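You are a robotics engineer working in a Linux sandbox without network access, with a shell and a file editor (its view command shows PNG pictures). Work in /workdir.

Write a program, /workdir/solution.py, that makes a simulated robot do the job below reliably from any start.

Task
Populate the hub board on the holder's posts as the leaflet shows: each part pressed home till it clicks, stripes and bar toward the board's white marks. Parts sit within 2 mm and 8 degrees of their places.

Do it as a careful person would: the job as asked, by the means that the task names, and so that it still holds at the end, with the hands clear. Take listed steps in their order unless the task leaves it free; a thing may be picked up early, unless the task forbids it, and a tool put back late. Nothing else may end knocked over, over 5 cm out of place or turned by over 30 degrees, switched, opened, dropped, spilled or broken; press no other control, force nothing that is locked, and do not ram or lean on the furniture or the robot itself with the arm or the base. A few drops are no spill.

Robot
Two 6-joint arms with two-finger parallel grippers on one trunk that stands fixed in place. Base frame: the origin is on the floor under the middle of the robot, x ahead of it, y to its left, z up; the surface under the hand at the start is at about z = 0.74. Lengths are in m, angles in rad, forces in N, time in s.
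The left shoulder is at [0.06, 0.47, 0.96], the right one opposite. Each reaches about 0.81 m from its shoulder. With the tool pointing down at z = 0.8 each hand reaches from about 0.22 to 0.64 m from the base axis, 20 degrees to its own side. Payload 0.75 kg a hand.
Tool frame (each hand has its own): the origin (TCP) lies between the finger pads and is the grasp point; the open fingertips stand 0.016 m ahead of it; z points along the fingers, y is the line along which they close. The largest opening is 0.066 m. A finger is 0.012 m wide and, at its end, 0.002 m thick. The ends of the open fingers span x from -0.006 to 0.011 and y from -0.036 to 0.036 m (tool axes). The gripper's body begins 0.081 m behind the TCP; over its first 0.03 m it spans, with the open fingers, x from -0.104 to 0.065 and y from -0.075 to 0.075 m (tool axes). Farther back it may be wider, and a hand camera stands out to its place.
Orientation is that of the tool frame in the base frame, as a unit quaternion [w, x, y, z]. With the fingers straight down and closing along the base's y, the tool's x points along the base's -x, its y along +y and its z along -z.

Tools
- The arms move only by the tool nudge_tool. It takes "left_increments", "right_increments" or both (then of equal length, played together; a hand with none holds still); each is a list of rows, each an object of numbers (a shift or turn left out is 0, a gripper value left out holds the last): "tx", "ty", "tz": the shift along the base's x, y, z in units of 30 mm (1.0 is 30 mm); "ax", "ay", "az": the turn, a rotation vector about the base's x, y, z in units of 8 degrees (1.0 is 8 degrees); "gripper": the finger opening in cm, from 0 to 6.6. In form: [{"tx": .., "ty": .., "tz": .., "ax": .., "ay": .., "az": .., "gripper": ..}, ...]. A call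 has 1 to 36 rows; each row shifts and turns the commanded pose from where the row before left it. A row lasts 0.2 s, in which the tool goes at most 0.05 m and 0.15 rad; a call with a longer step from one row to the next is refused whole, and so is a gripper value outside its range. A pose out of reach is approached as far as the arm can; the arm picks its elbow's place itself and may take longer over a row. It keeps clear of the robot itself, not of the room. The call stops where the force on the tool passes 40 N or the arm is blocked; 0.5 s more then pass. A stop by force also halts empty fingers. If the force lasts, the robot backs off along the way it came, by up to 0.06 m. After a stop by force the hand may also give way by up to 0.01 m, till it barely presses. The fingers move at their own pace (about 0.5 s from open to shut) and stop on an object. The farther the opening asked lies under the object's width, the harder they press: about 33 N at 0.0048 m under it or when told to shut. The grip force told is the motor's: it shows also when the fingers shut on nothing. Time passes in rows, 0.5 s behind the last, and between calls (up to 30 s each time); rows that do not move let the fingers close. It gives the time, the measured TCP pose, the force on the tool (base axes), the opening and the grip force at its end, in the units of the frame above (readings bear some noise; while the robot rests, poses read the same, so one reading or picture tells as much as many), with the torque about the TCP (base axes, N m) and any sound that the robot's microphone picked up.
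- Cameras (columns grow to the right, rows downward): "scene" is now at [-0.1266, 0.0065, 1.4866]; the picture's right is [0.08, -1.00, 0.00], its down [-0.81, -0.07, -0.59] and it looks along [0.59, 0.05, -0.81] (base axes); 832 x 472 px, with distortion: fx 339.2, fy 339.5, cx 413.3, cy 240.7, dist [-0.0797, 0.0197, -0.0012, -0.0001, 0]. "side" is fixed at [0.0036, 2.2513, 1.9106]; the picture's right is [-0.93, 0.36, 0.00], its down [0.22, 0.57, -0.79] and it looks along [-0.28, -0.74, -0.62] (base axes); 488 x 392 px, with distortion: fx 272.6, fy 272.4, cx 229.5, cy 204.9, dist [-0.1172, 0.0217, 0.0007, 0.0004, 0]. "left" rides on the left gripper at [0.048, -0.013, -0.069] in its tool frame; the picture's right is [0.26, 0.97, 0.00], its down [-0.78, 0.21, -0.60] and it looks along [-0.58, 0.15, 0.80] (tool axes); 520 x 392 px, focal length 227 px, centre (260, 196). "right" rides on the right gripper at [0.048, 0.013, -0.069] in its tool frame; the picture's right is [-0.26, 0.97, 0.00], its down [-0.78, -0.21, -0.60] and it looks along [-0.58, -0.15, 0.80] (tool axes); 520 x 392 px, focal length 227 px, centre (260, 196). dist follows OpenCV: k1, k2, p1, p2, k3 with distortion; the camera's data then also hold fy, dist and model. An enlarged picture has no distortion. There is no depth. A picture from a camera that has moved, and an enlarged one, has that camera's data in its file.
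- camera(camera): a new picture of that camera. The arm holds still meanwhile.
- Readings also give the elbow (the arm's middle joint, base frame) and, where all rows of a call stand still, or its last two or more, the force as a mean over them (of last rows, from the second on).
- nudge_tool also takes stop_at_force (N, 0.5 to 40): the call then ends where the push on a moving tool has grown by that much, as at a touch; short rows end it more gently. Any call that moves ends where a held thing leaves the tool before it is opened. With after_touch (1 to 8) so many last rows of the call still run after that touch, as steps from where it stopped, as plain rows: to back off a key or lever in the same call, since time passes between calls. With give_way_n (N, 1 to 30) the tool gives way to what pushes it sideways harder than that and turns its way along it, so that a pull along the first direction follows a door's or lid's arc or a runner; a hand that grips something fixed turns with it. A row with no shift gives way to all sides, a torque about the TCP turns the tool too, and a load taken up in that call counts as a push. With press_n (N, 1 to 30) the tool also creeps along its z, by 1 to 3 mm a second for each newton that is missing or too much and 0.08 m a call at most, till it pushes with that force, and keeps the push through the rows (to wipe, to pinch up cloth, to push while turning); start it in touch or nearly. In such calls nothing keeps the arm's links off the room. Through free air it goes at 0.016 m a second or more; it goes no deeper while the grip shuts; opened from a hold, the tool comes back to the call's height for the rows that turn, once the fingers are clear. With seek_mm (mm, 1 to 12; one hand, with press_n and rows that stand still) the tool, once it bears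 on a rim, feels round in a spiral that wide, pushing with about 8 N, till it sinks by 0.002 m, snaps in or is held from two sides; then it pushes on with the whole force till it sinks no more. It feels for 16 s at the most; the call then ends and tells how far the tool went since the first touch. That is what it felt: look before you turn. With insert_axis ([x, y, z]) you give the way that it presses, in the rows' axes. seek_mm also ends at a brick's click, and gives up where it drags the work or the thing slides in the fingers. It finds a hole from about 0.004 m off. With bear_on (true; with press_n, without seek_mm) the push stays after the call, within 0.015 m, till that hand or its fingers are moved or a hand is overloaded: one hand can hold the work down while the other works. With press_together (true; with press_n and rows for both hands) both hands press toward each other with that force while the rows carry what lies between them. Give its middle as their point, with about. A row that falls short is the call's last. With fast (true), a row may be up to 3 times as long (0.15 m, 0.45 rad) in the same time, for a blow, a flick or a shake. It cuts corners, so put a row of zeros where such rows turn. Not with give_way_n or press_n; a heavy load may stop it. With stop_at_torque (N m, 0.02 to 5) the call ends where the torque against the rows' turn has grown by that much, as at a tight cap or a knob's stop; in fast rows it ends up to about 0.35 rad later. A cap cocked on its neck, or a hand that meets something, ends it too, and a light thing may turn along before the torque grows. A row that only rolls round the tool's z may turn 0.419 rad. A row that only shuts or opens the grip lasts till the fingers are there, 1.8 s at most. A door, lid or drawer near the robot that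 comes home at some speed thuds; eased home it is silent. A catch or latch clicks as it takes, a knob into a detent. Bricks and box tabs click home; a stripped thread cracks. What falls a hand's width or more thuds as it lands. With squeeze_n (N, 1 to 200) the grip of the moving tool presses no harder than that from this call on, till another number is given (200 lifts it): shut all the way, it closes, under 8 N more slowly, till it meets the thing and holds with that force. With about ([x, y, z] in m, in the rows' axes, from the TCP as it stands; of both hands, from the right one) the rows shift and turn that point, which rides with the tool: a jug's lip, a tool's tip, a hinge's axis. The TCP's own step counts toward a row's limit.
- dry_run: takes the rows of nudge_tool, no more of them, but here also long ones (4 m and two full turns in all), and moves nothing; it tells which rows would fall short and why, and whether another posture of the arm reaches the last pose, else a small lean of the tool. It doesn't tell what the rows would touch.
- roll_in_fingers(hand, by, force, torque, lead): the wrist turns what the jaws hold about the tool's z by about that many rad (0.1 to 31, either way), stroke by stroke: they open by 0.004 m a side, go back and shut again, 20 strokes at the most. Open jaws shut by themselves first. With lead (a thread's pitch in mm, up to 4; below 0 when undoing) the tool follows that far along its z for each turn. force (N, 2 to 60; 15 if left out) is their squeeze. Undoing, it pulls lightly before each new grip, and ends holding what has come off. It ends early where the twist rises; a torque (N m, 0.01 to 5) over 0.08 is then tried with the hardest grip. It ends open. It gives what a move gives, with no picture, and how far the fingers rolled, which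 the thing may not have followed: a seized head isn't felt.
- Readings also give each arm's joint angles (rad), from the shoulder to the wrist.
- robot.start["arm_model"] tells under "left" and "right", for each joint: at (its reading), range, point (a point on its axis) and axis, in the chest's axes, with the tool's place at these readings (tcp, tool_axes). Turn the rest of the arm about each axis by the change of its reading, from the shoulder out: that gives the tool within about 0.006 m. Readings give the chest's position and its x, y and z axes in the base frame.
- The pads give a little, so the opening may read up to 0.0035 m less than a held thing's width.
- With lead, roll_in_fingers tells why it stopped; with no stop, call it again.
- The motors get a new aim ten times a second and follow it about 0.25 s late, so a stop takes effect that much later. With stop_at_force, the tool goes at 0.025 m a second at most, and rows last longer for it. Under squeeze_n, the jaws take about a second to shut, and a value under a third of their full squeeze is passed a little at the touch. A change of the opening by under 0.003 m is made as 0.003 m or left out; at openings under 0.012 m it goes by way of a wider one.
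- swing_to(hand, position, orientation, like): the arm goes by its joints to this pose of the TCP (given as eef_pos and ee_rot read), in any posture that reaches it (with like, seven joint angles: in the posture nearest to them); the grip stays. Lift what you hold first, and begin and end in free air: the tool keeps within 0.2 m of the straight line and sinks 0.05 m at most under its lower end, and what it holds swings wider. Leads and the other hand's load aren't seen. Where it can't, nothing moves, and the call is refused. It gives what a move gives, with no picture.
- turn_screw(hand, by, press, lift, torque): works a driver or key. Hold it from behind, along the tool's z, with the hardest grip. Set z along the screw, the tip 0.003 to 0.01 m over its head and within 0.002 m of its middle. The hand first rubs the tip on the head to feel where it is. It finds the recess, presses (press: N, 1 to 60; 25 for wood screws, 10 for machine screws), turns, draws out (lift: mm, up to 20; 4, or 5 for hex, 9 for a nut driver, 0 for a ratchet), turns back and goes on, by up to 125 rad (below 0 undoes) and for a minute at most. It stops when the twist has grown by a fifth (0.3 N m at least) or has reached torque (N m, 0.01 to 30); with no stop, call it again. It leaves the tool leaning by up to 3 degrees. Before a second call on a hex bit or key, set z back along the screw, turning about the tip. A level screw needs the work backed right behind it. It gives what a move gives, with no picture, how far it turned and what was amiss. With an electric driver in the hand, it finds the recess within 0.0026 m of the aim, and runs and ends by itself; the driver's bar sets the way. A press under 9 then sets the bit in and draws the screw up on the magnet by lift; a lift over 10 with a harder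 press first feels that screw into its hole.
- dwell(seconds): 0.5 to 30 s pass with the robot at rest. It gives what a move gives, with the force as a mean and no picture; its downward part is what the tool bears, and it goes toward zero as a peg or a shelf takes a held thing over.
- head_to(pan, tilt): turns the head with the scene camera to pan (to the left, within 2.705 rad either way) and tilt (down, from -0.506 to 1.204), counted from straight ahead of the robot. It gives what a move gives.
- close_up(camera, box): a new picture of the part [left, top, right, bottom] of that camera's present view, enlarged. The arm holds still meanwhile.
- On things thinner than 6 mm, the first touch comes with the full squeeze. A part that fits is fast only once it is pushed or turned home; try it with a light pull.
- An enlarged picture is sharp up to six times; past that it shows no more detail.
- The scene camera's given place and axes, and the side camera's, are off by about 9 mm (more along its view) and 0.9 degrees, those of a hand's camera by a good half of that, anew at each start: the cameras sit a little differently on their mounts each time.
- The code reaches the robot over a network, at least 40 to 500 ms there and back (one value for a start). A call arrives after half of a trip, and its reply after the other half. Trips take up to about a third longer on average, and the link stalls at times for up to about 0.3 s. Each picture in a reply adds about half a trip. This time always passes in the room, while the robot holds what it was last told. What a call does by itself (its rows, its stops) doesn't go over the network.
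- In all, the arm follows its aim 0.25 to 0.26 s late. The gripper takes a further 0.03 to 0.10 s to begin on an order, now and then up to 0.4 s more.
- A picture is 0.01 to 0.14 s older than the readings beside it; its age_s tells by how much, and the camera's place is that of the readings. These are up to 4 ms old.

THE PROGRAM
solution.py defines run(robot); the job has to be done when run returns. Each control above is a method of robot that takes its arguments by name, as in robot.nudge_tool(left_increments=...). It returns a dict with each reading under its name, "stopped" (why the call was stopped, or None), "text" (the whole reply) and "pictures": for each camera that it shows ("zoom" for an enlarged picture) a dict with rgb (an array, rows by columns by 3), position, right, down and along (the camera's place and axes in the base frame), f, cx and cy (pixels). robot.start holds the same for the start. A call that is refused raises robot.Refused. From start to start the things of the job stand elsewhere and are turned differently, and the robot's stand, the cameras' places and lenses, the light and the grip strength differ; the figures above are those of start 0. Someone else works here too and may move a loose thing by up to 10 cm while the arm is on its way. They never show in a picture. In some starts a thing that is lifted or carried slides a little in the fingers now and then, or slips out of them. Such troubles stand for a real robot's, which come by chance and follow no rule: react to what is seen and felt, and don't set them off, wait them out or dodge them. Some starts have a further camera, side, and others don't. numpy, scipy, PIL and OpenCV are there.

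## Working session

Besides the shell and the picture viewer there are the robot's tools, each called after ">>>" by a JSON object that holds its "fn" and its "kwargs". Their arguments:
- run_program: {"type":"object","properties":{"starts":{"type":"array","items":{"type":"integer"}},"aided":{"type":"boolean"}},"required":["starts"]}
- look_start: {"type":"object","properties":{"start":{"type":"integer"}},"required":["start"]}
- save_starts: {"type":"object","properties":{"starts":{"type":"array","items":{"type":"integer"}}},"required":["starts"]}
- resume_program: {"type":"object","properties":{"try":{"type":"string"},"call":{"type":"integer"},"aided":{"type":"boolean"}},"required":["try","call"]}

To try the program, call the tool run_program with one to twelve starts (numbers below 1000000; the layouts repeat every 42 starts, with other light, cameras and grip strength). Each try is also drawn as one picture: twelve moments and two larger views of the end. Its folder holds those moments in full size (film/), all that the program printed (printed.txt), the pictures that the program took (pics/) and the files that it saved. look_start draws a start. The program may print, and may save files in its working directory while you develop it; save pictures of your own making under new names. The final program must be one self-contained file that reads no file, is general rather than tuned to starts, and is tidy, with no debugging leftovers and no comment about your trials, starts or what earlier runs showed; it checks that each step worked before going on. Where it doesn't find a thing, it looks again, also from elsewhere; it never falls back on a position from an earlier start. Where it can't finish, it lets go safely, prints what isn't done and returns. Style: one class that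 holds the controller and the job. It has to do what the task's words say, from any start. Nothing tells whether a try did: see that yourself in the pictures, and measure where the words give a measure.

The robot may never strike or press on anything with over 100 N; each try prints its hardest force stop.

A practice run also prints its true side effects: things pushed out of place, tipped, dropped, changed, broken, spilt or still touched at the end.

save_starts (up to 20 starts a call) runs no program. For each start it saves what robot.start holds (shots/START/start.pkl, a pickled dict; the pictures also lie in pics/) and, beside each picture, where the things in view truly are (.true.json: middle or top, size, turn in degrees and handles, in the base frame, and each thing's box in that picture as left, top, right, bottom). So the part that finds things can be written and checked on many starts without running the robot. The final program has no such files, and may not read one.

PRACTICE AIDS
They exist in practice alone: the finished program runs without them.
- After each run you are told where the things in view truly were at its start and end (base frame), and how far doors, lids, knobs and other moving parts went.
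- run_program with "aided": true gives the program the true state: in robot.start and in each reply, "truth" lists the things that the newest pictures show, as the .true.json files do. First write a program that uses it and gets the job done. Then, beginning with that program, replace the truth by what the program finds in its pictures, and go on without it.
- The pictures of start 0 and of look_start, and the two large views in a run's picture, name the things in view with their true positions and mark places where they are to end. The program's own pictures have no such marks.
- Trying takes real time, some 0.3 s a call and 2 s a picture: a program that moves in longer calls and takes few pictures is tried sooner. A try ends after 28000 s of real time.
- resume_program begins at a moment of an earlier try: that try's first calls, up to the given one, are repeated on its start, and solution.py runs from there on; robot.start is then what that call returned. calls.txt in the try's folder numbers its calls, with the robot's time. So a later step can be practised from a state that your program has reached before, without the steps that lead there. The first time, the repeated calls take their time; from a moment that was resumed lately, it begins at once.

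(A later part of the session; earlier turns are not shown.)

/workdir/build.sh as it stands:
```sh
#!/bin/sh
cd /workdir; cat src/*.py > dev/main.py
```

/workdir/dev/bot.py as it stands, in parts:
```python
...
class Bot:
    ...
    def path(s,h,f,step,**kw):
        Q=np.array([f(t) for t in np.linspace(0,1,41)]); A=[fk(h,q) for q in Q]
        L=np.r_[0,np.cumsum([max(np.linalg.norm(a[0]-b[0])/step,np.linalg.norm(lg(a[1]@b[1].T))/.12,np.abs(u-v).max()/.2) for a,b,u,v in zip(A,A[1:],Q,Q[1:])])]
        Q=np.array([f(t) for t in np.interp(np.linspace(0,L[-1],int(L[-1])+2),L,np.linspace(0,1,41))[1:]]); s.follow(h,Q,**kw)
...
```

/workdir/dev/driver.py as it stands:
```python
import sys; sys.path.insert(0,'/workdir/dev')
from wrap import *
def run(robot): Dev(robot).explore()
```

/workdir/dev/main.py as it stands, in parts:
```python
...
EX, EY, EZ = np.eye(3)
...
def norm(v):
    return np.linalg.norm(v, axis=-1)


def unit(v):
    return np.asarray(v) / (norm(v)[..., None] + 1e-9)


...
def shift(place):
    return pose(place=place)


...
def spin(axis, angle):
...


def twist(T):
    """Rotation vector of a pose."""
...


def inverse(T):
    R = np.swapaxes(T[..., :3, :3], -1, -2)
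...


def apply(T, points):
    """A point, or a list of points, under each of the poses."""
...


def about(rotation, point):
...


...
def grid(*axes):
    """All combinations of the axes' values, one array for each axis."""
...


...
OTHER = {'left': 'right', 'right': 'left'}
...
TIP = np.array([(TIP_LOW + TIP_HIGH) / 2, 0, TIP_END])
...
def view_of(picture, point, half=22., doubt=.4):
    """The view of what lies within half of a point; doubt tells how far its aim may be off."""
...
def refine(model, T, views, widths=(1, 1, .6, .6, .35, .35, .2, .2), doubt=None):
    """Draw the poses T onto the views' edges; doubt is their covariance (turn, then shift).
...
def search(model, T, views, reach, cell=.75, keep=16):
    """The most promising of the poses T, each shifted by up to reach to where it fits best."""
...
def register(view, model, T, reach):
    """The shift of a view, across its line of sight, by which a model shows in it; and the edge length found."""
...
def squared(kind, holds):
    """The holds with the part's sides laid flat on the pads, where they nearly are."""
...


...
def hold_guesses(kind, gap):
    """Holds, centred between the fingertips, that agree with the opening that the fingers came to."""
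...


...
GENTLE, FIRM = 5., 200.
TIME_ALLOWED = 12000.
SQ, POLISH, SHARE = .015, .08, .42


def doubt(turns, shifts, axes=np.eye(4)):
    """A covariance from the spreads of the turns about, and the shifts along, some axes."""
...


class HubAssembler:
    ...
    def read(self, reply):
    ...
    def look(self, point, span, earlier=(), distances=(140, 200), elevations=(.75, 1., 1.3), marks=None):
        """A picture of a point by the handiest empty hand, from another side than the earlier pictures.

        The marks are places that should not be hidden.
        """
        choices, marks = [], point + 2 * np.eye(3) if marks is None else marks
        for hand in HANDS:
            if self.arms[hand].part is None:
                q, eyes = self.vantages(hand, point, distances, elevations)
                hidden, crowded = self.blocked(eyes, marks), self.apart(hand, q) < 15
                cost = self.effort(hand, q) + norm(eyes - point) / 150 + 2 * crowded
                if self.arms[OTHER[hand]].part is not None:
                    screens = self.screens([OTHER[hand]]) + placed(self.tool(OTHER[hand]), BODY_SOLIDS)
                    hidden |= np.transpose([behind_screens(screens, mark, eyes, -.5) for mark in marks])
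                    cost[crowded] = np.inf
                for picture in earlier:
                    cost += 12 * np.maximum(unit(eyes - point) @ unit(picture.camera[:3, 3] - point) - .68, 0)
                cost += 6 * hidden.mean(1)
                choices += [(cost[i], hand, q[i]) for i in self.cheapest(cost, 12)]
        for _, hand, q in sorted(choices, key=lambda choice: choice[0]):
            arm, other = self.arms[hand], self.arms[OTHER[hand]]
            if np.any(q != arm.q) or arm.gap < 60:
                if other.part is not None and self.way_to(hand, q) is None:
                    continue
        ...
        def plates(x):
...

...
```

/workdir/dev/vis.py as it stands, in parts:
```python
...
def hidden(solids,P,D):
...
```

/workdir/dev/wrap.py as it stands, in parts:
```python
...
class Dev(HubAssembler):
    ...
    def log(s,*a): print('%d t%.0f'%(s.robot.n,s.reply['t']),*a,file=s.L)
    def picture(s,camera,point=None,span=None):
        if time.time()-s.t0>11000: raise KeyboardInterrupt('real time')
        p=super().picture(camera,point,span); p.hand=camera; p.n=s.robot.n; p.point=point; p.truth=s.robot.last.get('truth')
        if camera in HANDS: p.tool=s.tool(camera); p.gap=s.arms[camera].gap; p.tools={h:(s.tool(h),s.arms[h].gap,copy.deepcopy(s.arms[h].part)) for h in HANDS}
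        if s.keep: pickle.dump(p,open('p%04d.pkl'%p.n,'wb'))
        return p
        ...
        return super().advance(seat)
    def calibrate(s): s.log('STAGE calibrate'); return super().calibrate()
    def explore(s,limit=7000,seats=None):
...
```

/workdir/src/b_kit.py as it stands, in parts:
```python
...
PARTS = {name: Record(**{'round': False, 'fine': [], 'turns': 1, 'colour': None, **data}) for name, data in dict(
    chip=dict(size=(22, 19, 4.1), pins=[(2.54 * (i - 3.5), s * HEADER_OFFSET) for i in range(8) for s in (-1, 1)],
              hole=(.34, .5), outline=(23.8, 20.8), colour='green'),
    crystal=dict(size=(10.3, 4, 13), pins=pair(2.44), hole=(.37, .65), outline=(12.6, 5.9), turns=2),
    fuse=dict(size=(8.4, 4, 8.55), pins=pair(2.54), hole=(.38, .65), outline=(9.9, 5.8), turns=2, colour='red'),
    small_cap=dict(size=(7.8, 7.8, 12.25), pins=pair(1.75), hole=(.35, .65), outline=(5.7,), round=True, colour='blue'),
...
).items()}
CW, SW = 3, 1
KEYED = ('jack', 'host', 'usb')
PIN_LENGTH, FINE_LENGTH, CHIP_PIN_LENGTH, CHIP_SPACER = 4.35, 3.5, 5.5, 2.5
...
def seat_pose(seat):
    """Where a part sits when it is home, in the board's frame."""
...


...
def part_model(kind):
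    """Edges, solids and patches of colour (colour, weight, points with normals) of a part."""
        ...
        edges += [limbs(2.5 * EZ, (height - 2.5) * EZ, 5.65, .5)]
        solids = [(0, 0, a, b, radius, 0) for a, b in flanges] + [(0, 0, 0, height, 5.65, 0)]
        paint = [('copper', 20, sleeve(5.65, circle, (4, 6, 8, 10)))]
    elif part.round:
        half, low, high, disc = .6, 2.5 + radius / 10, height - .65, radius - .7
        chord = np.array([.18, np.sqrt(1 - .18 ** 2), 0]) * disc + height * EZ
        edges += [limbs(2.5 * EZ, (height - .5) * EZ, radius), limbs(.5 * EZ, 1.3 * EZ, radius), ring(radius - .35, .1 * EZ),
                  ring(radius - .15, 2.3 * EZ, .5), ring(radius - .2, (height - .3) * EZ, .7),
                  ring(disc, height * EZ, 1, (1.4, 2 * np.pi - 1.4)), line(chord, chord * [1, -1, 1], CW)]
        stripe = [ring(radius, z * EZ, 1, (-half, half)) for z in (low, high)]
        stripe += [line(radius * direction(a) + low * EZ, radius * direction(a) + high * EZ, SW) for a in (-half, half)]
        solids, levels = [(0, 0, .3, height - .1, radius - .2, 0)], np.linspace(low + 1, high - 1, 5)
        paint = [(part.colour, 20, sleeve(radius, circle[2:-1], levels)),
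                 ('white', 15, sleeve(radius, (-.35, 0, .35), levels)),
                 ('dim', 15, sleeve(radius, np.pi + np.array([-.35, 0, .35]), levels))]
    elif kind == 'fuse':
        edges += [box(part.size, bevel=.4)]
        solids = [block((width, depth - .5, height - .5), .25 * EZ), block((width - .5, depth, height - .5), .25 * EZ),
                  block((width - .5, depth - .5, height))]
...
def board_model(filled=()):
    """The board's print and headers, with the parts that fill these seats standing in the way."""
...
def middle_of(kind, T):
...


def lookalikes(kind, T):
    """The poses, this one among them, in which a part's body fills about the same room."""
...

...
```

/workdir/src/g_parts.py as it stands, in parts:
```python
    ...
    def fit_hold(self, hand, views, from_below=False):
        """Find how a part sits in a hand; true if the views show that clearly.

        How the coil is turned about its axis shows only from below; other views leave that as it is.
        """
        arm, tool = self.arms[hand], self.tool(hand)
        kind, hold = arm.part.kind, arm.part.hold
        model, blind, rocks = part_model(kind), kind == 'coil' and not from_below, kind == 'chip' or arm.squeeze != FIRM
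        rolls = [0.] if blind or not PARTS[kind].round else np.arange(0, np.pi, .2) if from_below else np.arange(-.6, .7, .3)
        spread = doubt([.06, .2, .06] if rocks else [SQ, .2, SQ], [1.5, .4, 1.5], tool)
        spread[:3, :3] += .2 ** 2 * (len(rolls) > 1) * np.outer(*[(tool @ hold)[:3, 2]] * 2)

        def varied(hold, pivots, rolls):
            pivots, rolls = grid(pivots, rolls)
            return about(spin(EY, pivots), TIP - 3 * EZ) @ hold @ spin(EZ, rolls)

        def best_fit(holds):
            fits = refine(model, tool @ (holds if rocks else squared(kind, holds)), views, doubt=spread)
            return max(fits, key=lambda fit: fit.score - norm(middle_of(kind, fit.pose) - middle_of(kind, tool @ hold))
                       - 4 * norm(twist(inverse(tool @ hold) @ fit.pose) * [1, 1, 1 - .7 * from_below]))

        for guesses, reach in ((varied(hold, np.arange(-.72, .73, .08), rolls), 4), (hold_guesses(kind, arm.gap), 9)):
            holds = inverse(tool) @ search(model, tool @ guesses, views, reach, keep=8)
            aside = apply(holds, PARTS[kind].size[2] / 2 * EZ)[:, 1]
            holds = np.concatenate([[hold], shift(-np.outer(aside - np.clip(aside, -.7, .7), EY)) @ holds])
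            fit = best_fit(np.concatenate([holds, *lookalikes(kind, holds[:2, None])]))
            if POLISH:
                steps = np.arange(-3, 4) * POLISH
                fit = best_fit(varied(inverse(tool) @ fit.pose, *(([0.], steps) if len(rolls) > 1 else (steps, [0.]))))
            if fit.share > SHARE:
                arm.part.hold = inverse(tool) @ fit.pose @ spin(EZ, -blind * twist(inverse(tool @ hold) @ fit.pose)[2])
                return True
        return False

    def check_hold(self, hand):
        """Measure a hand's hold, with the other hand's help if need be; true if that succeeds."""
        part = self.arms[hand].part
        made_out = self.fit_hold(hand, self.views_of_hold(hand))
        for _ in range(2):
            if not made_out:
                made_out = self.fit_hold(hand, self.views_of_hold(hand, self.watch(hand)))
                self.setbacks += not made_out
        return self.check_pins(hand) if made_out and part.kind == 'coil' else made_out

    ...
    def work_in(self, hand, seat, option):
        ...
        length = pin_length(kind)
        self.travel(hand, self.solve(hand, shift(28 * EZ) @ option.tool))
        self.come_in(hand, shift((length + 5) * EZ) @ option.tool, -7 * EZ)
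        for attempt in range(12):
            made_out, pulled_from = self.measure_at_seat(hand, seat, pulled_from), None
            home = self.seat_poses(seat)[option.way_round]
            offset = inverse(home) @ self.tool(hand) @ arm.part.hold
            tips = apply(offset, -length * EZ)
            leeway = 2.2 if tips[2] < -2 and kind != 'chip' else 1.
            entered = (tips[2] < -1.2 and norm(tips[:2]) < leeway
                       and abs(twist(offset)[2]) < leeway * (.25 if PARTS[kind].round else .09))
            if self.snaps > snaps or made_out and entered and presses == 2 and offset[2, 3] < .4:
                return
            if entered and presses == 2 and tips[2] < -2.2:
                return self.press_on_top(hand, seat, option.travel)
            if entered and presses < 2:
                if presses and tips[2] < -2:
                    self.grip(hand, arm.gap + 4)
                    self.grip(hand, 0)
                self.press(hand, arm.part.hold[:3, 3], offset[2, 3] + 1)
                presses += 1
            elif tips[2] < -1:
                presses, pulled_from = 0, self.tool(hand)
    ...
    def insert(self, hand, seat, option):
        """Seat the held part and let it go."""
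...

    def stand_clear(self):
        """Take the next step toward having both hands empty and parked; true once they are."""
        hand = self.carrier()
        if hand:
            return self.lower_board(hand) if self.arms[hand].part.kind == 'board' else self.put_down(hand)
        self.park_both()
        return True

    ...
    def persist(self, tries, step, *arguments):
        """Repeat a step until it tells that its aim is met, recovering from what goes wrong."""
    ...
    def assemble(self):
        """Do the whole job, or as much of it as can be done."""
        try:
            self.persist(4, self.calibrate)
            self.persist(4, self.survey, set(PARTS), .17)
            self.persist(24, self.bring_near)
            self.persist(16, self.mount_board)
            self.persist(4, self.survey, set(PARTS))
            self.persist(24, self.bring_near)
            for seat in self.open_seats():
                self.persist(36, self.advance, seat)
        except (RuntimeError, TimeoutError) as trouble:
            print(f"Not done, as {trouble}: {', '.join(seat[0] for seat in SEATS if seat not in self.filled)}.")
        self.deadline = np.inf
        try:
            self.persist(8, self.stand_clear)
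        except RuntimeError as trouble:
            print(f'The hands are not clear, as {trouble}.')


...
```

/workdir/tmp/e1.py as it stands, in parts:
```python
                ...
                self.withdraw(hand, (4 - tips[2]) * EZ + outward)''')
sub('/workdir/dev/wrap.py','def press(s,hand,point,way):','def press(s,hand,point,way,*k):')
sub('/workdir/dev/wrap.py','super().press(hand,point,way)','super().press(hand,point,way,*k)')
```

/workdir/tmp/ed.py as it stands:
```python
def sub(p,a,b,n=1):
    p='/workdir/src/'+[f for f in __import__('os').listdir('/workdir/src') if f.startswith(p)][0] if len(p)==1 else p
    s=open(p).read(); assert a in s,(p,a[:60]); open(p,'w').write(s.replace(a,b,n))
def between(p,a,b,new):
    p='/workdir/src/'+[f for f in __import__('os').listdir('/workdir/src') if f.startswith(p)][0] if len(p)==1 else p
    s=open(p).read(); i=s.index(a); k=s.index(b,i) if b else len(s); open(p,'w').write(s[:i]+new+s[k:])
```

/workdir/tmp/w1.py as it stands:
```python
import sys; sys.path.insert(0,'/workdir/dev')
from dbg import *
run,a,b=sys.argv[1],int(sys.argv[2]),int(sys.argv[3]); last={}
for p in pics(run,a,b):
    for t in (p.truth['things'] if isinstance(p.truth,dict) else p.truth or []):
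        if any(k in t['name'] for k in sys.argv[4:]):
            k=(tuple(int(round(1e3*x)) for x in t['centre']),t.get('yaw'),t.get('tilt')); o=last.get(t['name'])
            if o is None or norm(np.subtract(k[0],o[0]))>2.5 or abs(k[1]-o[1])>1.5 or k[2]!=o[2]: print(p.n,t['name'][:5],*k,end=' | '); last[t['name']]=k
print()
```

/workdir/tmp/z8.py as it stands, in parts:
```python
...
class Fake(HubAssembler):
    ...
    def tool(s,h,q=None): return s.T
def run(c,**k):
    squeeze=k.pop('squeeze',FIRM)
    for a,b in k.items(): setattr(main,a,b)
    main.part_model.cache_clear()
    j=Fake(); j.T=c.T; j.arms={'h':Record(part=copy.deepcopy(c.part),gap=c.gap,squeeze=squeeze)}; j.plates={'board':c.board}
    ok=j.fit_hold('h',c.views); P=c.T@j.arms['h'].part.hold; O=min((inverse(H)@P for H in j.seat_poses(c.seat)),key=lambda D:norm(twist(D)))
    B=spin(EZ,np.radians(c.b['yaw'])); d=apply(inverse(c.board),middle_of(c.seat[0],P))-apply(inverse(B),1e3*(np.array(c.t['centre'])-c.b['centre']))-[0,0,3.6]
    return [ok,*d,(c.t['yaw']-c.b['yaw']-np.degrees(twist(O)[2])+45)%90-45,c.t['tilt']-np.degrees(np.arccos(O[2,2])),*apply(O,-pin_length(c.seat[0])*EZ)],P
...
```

View /workdir/tmp/m.png

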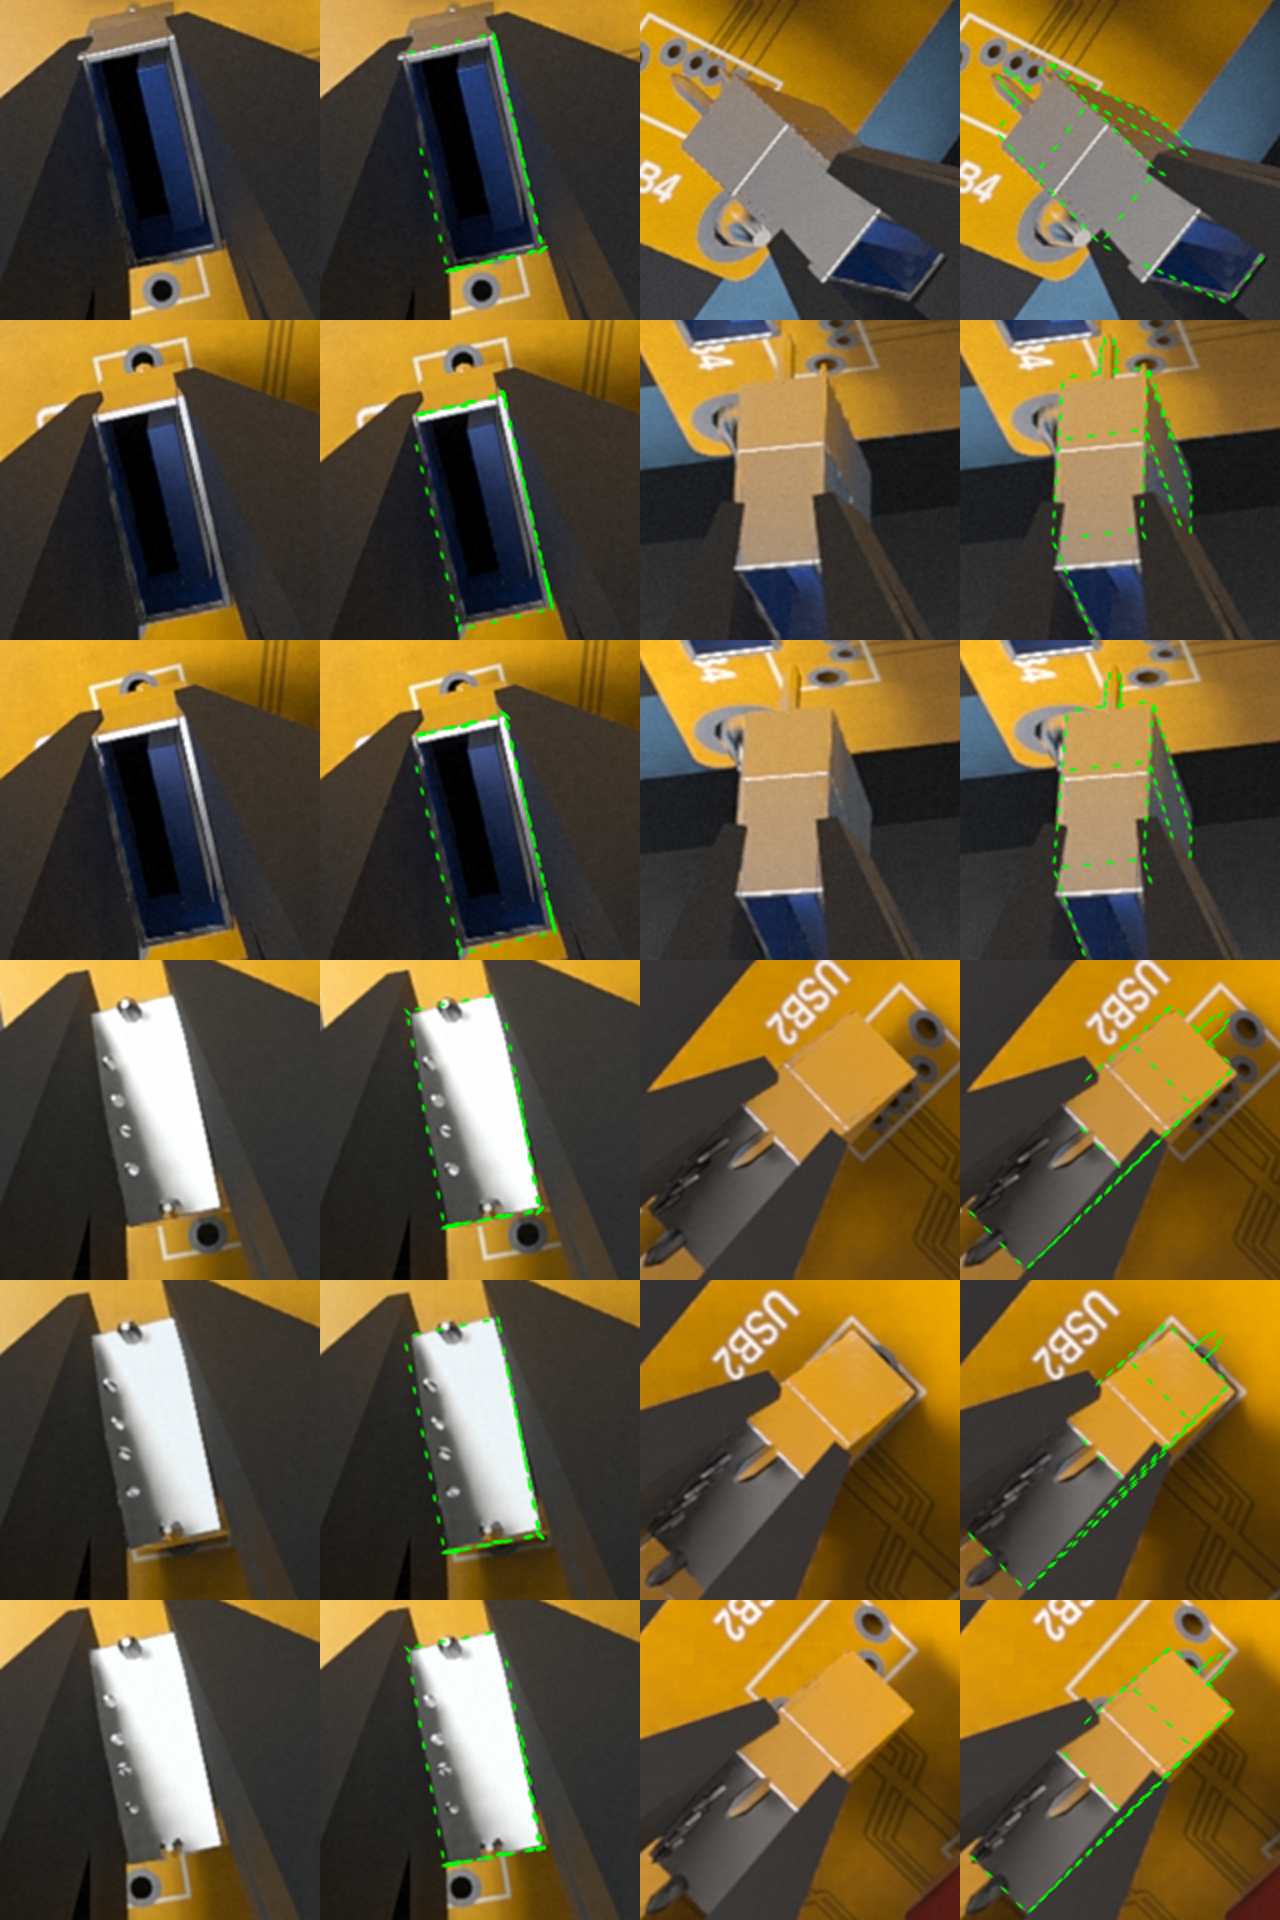

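```bash
cd /workdir; python3 - <<'E'
import glob,re
tot=0
for f in sorted(glob.glob('runs/0[34]*/log.txt')):
    L=open(f).read().split('\n'); snap=0; ins=False
    for i,l in enumerate(L):
        if 'INSERT' in l: snap=0; ins=True; seat=l
        if 'heard' in l and 'snap' in l:
            snap+=1
            if not ins: print('stray snap',f,l)
        if 'heard' in l and 'pop' in l: print('pop',f,l)
        if 'inserted True' in l:
            tot+=1; ins=False
            if snap!=1: print(f,snap,seat[:70])
        if 'TROUBLE' in l: ins=False
print(tot)
E
grep -h "tips" runs/04[1-4]*/log.txt | python3 -c "
import sys,re,numpy as np
z=np.array([float(re.search(r'tips \[(.*?)\]',l)[1].split()[2]) for l in sys.stdin]); print(np.histogram(z,np.arange(-6,0.1,.25))[0])"
```

```text
pop runs/040_start11/log.txt 476 t1068 TEXT heard: pop
pop runs/040_start33/log.txt 668 t1563 TEXT heard: pop, thud
runs/041_start33/log.txt 0 1608 t3469 INSERT right ('usb', -14, -42) cost 1.7 tilt 40 q3 0.95 tra
pop runs/044_start84/log.txt 1098 t2376 TEXT heard: pop
382
[  0   2   0   2   0   8  15   9  11   9  32 113  98  63  40  13   9   6
  19   8   8  13  53  31]
```

```bash
cd /workdir; tmp/L.sh 044_start84 1060 1125 260; python3 tmp/w1.py 044_start84 1060 1200 "hub board" large; sed -n 1,3p tmp/L.sh
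```

```text
1063 t2338 feel 1.5,-0.9,-0.4/1/7N 0.4,0.2,-1.1/1/3N -0.4,-0.7,-0.4/1/8N -0.4,0.1,-0.5/-4/7N 0.6,-1.2,-0.3/3/6N -0.1,-0.1,-3.0/5/4N
1067 t2341 hold l host True views 2 share 0.52 len 174 d [0.07 0.05 -0.13] rot [-0.01 0. 0. ] mid [11.64 0.11 20.87] gap 10.9 bite [12.4 0.96]
1067 t2341 board d [0.58 0.14 -0.03] [-0.6 1.03 9.32] share 0.59 | tips [-0.48 -0.35 -3.21] rot [0. 0. 0.]
1077 t2353 press way 2.1 0.3,0.4,0.1/6N 0.3,0.6,0.1/8N 0.5,0.7,0.1/13N 0.5,0.8,0.1/15N 0.2,0.9,-0.2/19N 0.1,0.9,-0.3/23N -0.1,1.0,-0.6/25N -0.8,1.0,-1.9/28N -1.1,1.2,-2.5/30N -1.6,0.1,-2.2/0N
1080 t2354 hold l host True views 2 share 0.52 len 168 d [-2.31 0.03 -1.24] rot [-0.01 -0.1 0. ] mid [9.33 0.14 19.62] gap 10.9 bite [36.51 0.48]
1080 t2354 board d [-0.35 -0.22 0.02] [-0.17 0.79 3.6 ] share 0.6 | tips [-0.26 0.4 -2.91] rot [0.11 0.01 0.01]
1093 t2370 press way 2.4 0.2,0.1,0.2/8N 0.3,0.1,0.1/11N 0.3,0.3,0.1/14N 0.4,0.2,0.1/16N 0.5,0.4,0.1/21N 0.4,0.6,0.2/22N 0.4,0.5,0.1/26N 0.5,0.7,0.1/30N 0.6,0.8,0.1/34N 0.6,0.8,0.1/36N -0.6,-0.0,-0.1/1N
1096 t2371 hold l host True views 2 share 0.57 len 175 d [-2.86 -0.33 -0.21] rot [0.04 0.17 -0.01] mid [6.47 -0.2 19.41] gap 10.9 bite [41.24 2.39]
1096 t2371 board d [-0.5 -0.37 0.16] [0.07 -0.02 0.32] share 0.59 | tips [0.34 -0.33 -2.54] rot [-0.05 -0.07 0.02]
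1096 t2371 TOP PRESS
1098 t2376 TEXT heard: pop
1102 t2384 settle l 0.8 -1.1,-0.1,0.6 -0.1,-1.5,2.2 0.4,0.4,-0.1
1110 t2392 TEXT heard: snap
1111 t2394 press way 3.5 -0.5,0.5,-0.1/6N -0.6,0.9,-0.2/11N -0.4,0.9,-0.3/12N -0.4,1.0,-0.4/17N -0.3,1.0,-0.4/20N 0.4,0.4,-0.7/24N 0.3,0.2,-1.1/23N -0.5,0.8,-1.3/-1N
1114 t2399 inserted True 13
1114 t2399 STAGE ('jack', 37, 41) {}
1114 t2399 SURVEY ()
1117 t2408 surveyed 5 -> 5 {}
1117 t2408 PICK left jack [360. 73. 755.] cost 11.1 own 1.1 tilt 10 hz -0.17 w 10.0 6.0 bite [39.94 2.17]
1119 t2413 last fit 0.77
1121 t2417 settle l 1.3 0.0,0.4,-0.0
1122 t2418 settle l 0.9 -0.1,0.2,0.4
1123 t2420 closed gap 8.8 for 10.0 err [1.27 0.35 0.45] [-0. 0. 0.]
1125 t2422 hold l jack True views 1 share 0.70 len 118 d [0.72 0.05 0.16] rot [-0.01 0.01 -0.01] mid [9.7 0.04 15.24] gap 8.8 bite [45.01 2.02]
1125 t2422 PUT left
1066 large (467, -8, 772) -91.0 0 | 1066 large (485, 22, 777) -91.0 0 | 
#!/bin/sh
awk -v a=$2 -v b=$3 '$1>=a && $1<=b' /workdir/runs/$1/log.txt | grep -v "CK real" | sed 's/\[ */[/g; s/  */ /g' | cut -c1-${4:-200}
```

```bash
cd /workdir; cat > tmp/e5.py <<'E'
import sys; sys.path.insert(0,'/workdir/tmp')
from ed import *
sub('b','CW, SW = 3, 1\n','')
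sub('b','-1, 1], CW)]','-1, 1], 4)]')
sub('b','high * EZ, SW)','high * EZ, .6)')
sub('e','\nSQ, POLISH, SHARE = .015, .08, .42','')
between('g','''        arm, tool = self.arms[hand], self.tool(hand)
        kind, hold = arm.part.kind''','''    def check_hold(''','''        arm, tool = self.arms[hand], self.tool(hand)
        kind, hold = arm.part.kind, arm.part.hold
        model, blind, rocks = part_model(kind), kind == 'coil' and not from_below, kind == 'chip' or arm.squeeze != FIRM
        rolls = [0.] if blind or not PARTS[kind].round else np.arange(0, np.pi, .2) if from_below else np.arange(-.6, .7, .3)
        pivots, rolls = grid(np.arange(-.72, .73, .08), rolls)
        near = about(spin(EY, pivots), TIP - 3 * EZ) @ hold @ spin(EZ, rolls)
        spread = doubt([.06, .2, .06] if rocks else [.015, .2, .015], [1.5, .4, 1.5], tool)
        spread[:3, :3] += .2 ** 2 * rolls.any() * np.outer(*[(tool @ hold)[:3, 2]] * 2)
        for guesses, reach in ((near, 4), (hold_guesses(kind, arm.gap), 9)):
            holds = inverse(tool) @ search(model, tool @ guesses, views, reach, keep=8)
            aside = apply(holds, PARTS[kind].size[2] / 2 * EZ)[:, 1]
            holds = np.concatenate([[hold], shift(-np.outer(aside - np.clip(aside, -.7, .7), EY)) @ holds])
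            holds = np.concatenate([holds, *lookalikes(kind, holds[:2, None])])
            fits = refine(model, tool @ (holds if rocks else squared(kind, holds)), views, doubt=spread)
            fit = max(fits, key=lambda fit: fit.score - norm(middle_of(kind, fit.pose) - middle_of(kind, tool @ hold))
                      - 4 * norm(twist(inverse(tool @ hold) @ fit.pose) * [1, 1, 1 - .7 * from_below]))
            if fit.share > .42:
                arm.part.hold = inverse(tool) @ fit.pose @ spin(EZ, -blind * twist(inverse(tool @ hold) @ fit.pose)[2])
                return True
        return False

''')
sub('e','''        The marks are places that should not be hidden.
''','''        The marks are places that should not be hidden. What the other hand holds is not looked at edge on.
''')
sub('e','''                    cost[crowded] = np.inf
''','''                    cost += 2.5 * np.maximum(1 - np.abs(unit(eyes - point) @ self.tool(OTHER[hand])[:3, 1]) / .3, 0)
                    cost[crowded] = np.inf
''')
between('g','''            leeway = 2.2 if tips[2]''','''            if entered and presses == 2 and tips[2] < -2.2:''','''            leeway = 2.2 if tips[2] < -2 and kind != 'chip' else 1.
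            entered = tips[2] < -1.2 and norm(tips[:2]) < leeway and abs(twist(offset)[2]) < .09
            if self.snaps > snaps:
                return
            if entered and presses == 2 and offset[2, 3] < .5:      # flush without a snap: it is held the wrong way up
                break
''')
sub('g','''    def stand_clear(self):''','''    def inspect(self):
        """Look the board over from several sides; a part that never shows on its seat does not count as fitted."""
        board, unseen, pictures = self.plates['board'], set(self.filled), []
        while len(pictures) < (6 if unseen else 2):
            picture = self.look(board[:3, 3], 140, pictures[-3:], (170, 200), (.9, 1.2))
            offset, _ = register(view_of(picture, board[:3, 3], 70), board_model(self.filled), board, 4)
            picture.camera = shift(-offset) @ picture.camera
            pictures.append(picture)
            for seat in list(unseen):
                T = board @ seat_pose(seat)
                view = view_of(picture, middle_of(seat[0], T), 22, .05)
                if refine(part_model(seat[0]), T[None], [view], doubt=doubt(.03, .4))[0].share > .4:
                    unseen.remove(seat)
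        self.filled = tuple(seat for seat in self.filled if seat not in unseen)
        if unseen:
            raise RuntimeError('not all parts show on their seats')

    def stand_clear(self):''')
sub('g','''                self.persist(36, self.advance, seat)
''','''                self.persist(36, self.advance, seat)
            self.inspect()
''')
sub('/workdir/dev/wrap.py',"    def calibrate(s):","""    def inspect(s):
        s.log('STAGE inspect'); n=len(s.filled)
        try: super().inspect()
        finally: s.log('  inspected',n,len(s.filled))
    def calibrate(s):""")
E
python3 tmp/e5.py; ./build.sh; sed -i 's/for a,b in k.items(): setattr(main,a,b)/pass/' tmp/z8.py
(OMP_NUM_THREADS=1 python3 tmp/z8.py "[{}]" fuse coil chip > tmp/z5a.out 2>&1 &) ; time OMP_NUM_THREADS=1 python3 tmp/z8.py "[{}]" small_cap large_cap crystal host jack; sleep 20; cat tmp/z5a.out; grep -n "def work_in" -A45 src/g_parts.py
```

```text
small_cap 205 70
  ok 1.000  pos med 0.67 >1.5: 1 | yaw q90 1.5 >4: 3 >7: 1 | tilt q90 1.3 >5: 1 >10: 1 | tips rms [0.33 0.29] {}
large_cap 40 18
  ok 1.000  pos med 0.77 >1.5: 0 | yaw q90 0.7 >4: 0 >7: 0 | tilt q90 1.0 >5: 0 >10: 0 | tips rms [0.37 0.29] {}
crystal 43 20
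  ok 1.000  pos med 0.68 >1.5: 0 | yaw q90 1.4 >4: 0 >7: 0 | tilt q90 1.3 >5: 0 >10: 0 | tips rms [0.37 0.25] {}
host 99 12
  ok 1.000  pos med 0.61 >1.5: 2 | yaw q90 1.1 >4: 0 >7: 0 | tilt q90 1.1 >5: 0 >10: 0 | tips rms [0.43 0.42] {}
jack 67 14
  ok 1.000  pos med 0.53 >1.5: 0 | yaw q90 0.9 >4: 0 >7: 0 | tilt q90 0.6 >5: 0 >10: 0 | tips rms [0.31 0.26] {}
fuse 210 65
  ok 0.986  pos med 0.72 >1.5: 11 | yaw q90 1.5 >4: 0 >7: 0 | tilt q90 5.3 >5: 22 >10: 7 | tips rms [0.43 0.26] {}
coil 23 9
  ok 1.000  pos med 0.58 >1.5: 0 | yaw q90 2.6 >4: 0 >7: 0 | tilt q90 0.7 >5: 0 >10: 0 | tips rms [0.34 0.16] {}
chip 165 22
  ok 1.000  pos med 0.73 >1.5: 10 | yaw q90 0.9 >4: 0 >7: 0 | tilt q90 2.6 >5: 4 >10: 0 | tips rms [0.28 0.31] {}
371:    def work_in(self, hand, seat, option):
372-        """Bring the held part over its seat, feel it into its holes and press it till it is home.
373-
374-        A part that stands in its holes but resists is gripped anew, so that it can straighten, and at last pressed on its top.
375-        """
376-        arm, kind, snaps, presses, pulled_from = self.arms[hand], seat[0], self.snaps, 0, None
377-        length = pin_length(kind)
378-        self.travel(hand, self.solve(hand, shift(28 * EZ) @ option.tool))
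379-        self.come_in(hand, shift((length + 5) * EZ) @ option.tool, -7 * EZ)
380-        for attempt in range(12):
381-            made_out, pulled_from = self.measure_at_seat(hand, seat, pulled_from), None
382-            home = self.seat_poses(seat)[option.way_round]
383-            offset = inverse(home) @ self.tool(hand) @ arm.part.hold
384-            tips = apply(offset, -length * EZ)
385-            leeway = 2.2 if tips[2] < -2 and kind != 'chip' else 1.
386-            entered = tips[2] < -1.2 and norm(tips[:2]) < leeway and abs(twist(offset)[2]) < .09
387-            if self.snaps > snaps:
388-                return
389-            if entered and presses == 2 and offset[2, 3] < .5:      # flush without a snap: it is held the wrong way up
390-                break
391-            if entered and presses == 2 and tips[2] < -2.2:
392-                return self.press_on_top(hand, seat, option.travel)
393-            if entered and presses < 2:
394-                if presses and tips[2] < -2:
395-                    self.grip(hand, arm.gap + 4)
396-                    self.grip(hand, 0)
397-                self.press(hand, arm.part.hold[:3, 3], offset[2, 3] + 1)
398-                presses += 1
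399-            elif tips[2] < -1:
400-                presses, pulled_from = 0, self.tool(hand)
401-                outward = home[:3, 1] * np.clip(tips[1], -2, 2) * (kind == 'chip')
402-                self.withdraw(hand, (4 - tips[2]) * EZ + outward)
403-            elif not made_out:
404-                raise RuntimeError(f'the held {kind} is not made out')
405-            elif option.way_round in self.rate_at_seat(hand, one_hold(kind, arm.part.hold), seat, -.3).way_round:
406-                presses, hover = 0, shift((length + 2.2) * EZ) @ home @ inverse(arm.part.hold)
407-                self.make_room(hand, self.solve(hand, hover), 8)
408-                self.settle(hand, hover, -8 * EZ, 1.1)
409-                self.feel_in(hand, home, .05 * attempt + .01)
410-            else:
411-                raise RuntimeError(f'the hold of a {kind} does not suit its seat')
412-            if self.snaps > snaps:
413-                return
414-        arm.part.known = False
415-        raise RuntimeError(f'a {kind} does not go into its holes')
416-
real	1m24.587s
user	1m22.409s
sys	0m0.781s
```

```bash
cd /workdir; for d in runs/042_* runs/044_*; do echo $d $(stat -c '%y' $d/main_used.txt | cut -c12-19) $(stat -c '%y' $d/log.txt | cut -c12-19) $(grep "CK real" $d/log.txt | tail -1); done; python3 tmp/z9.py small_cap 0 'yaw>4 or tilt>5' '{}'
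```

```text
runs/042_start45 12:42:11 14:05:12 1899 t4238 CK real 4982
runs/042_start49 12:41:46 14:04:05 1765 t4260 CK real 4939
runs/042_start51 12:41:48 14:35:28 2545 t5244 CK real 6820
runs/042_start63 12:42:09 15:04:53 2494 t6619 CK real 8564
runs/042_start66 12:41:47 20:28:14 6898 t21465 CK real 26981
runs/042_start70 12:41:48 15:28:05 3648 t7946 CK real 9977
runs/042_start73 12:42:11 14:50:34 2304 t6584 CK real 7703
runs/042_start76 12:42:11 14:12:00 1929 t4854 CK real 5389
runs/044_start52 20:56:44 22:17:27 1531 t4040 CK real 4843
runs/044_start53 20:56:44 21:45:08 656 t2055 CK real 2904
runs/044_start55 20:56:45 22:11:51 1561 t3467 CK real 4506
runs/044_start60 20:56:44 22:04:14 1427 t3189 CK real 4050
runs/044_start75 20:56:57 22:19:37 1493 t3967 CK real 4960
runs/044_start84 20:56:56 22:04:06 1438 t3090 CK real 4030
small_cap_041_start11_0908 [   1.     0.8   -6.2    3.9  -19.3 -126.9    2.1  -11.6   18.6] true tilt 1 live tips [-0.15  0.74  0.1 ]
small_cap_041_start7_1291 [ 1.  -0.  -0.1 -0.5  6.8  0.3 -1.1  1.   5.8] true tilt 1 live tips [-1.03  1.07  5.87]
small_cap_042_start66_1006 [ 1.   0.4 -0.4 -0.9 -5.6 -0.6  0.3  0.  -2.6] true tilt 2 live tips [ 0.26 -0.3  -2.7 ]
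```

View /workdir/tmp/m.png

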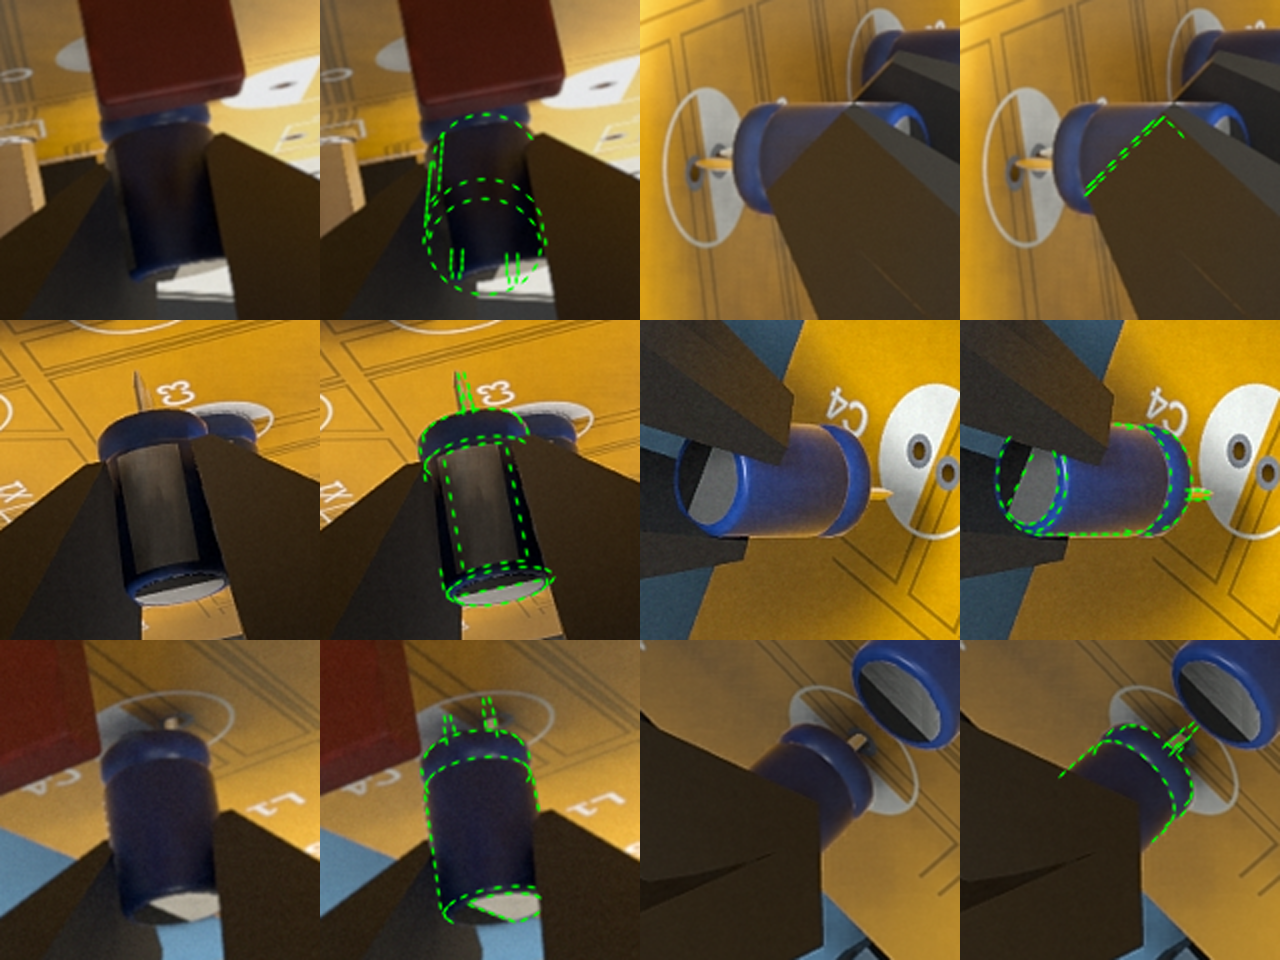

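```bash
cd /workdir; cat > tmp/e6.py <<'E'
import sys; sys.path.insert(0,'/workdir/tmp')
from ed import *
sub('g','''        for guesses, reach in ((near, 4), (hold_guesses(kind, arm.gap), 9)):''','''        fits = []
        for guesses, reach in ((near, 4), (hold_guesses(kind, arm.gap), 9)):''')
sub('g','fits = refine(model, tool @ (holds','fits += refine(model, tool @ (holds')
sub('/workdir/dev/wrap.py','s.t0>11000','s.t0>7300')
E
python3 tmp/e6.py; ./build.sh; python3 tmp/z9.py small_cap 0 'yaw>4 or tilt>5' '{}'; cp dev/driver.py solution.py; rm -rf runs/0[0-3]*/p[0-9]*.pkl
```

```text
small_cap_041_start11_0908 [   1.     0.8   -6.2    3.9  -19.3 -126.9    2.1  -11.6   18.6] true tilt 1 live tips [-0.15  0.74  0.1 ]
small_cap_041_start7_1291 [ 1.  -0.  -0.1 -0.5  6.8  0.3 -1.1  1.   5.8] true tilt 1 live tips [-1.03  1.07  5.87]
small_cap_042_start66_1006 [ 1.   0.4 -0.4 -0.9 -5.6 -0.6  0.3  0.  -2.6] true tilt 2 live tips [ 0.26 -0.3  -2.7 ]
```

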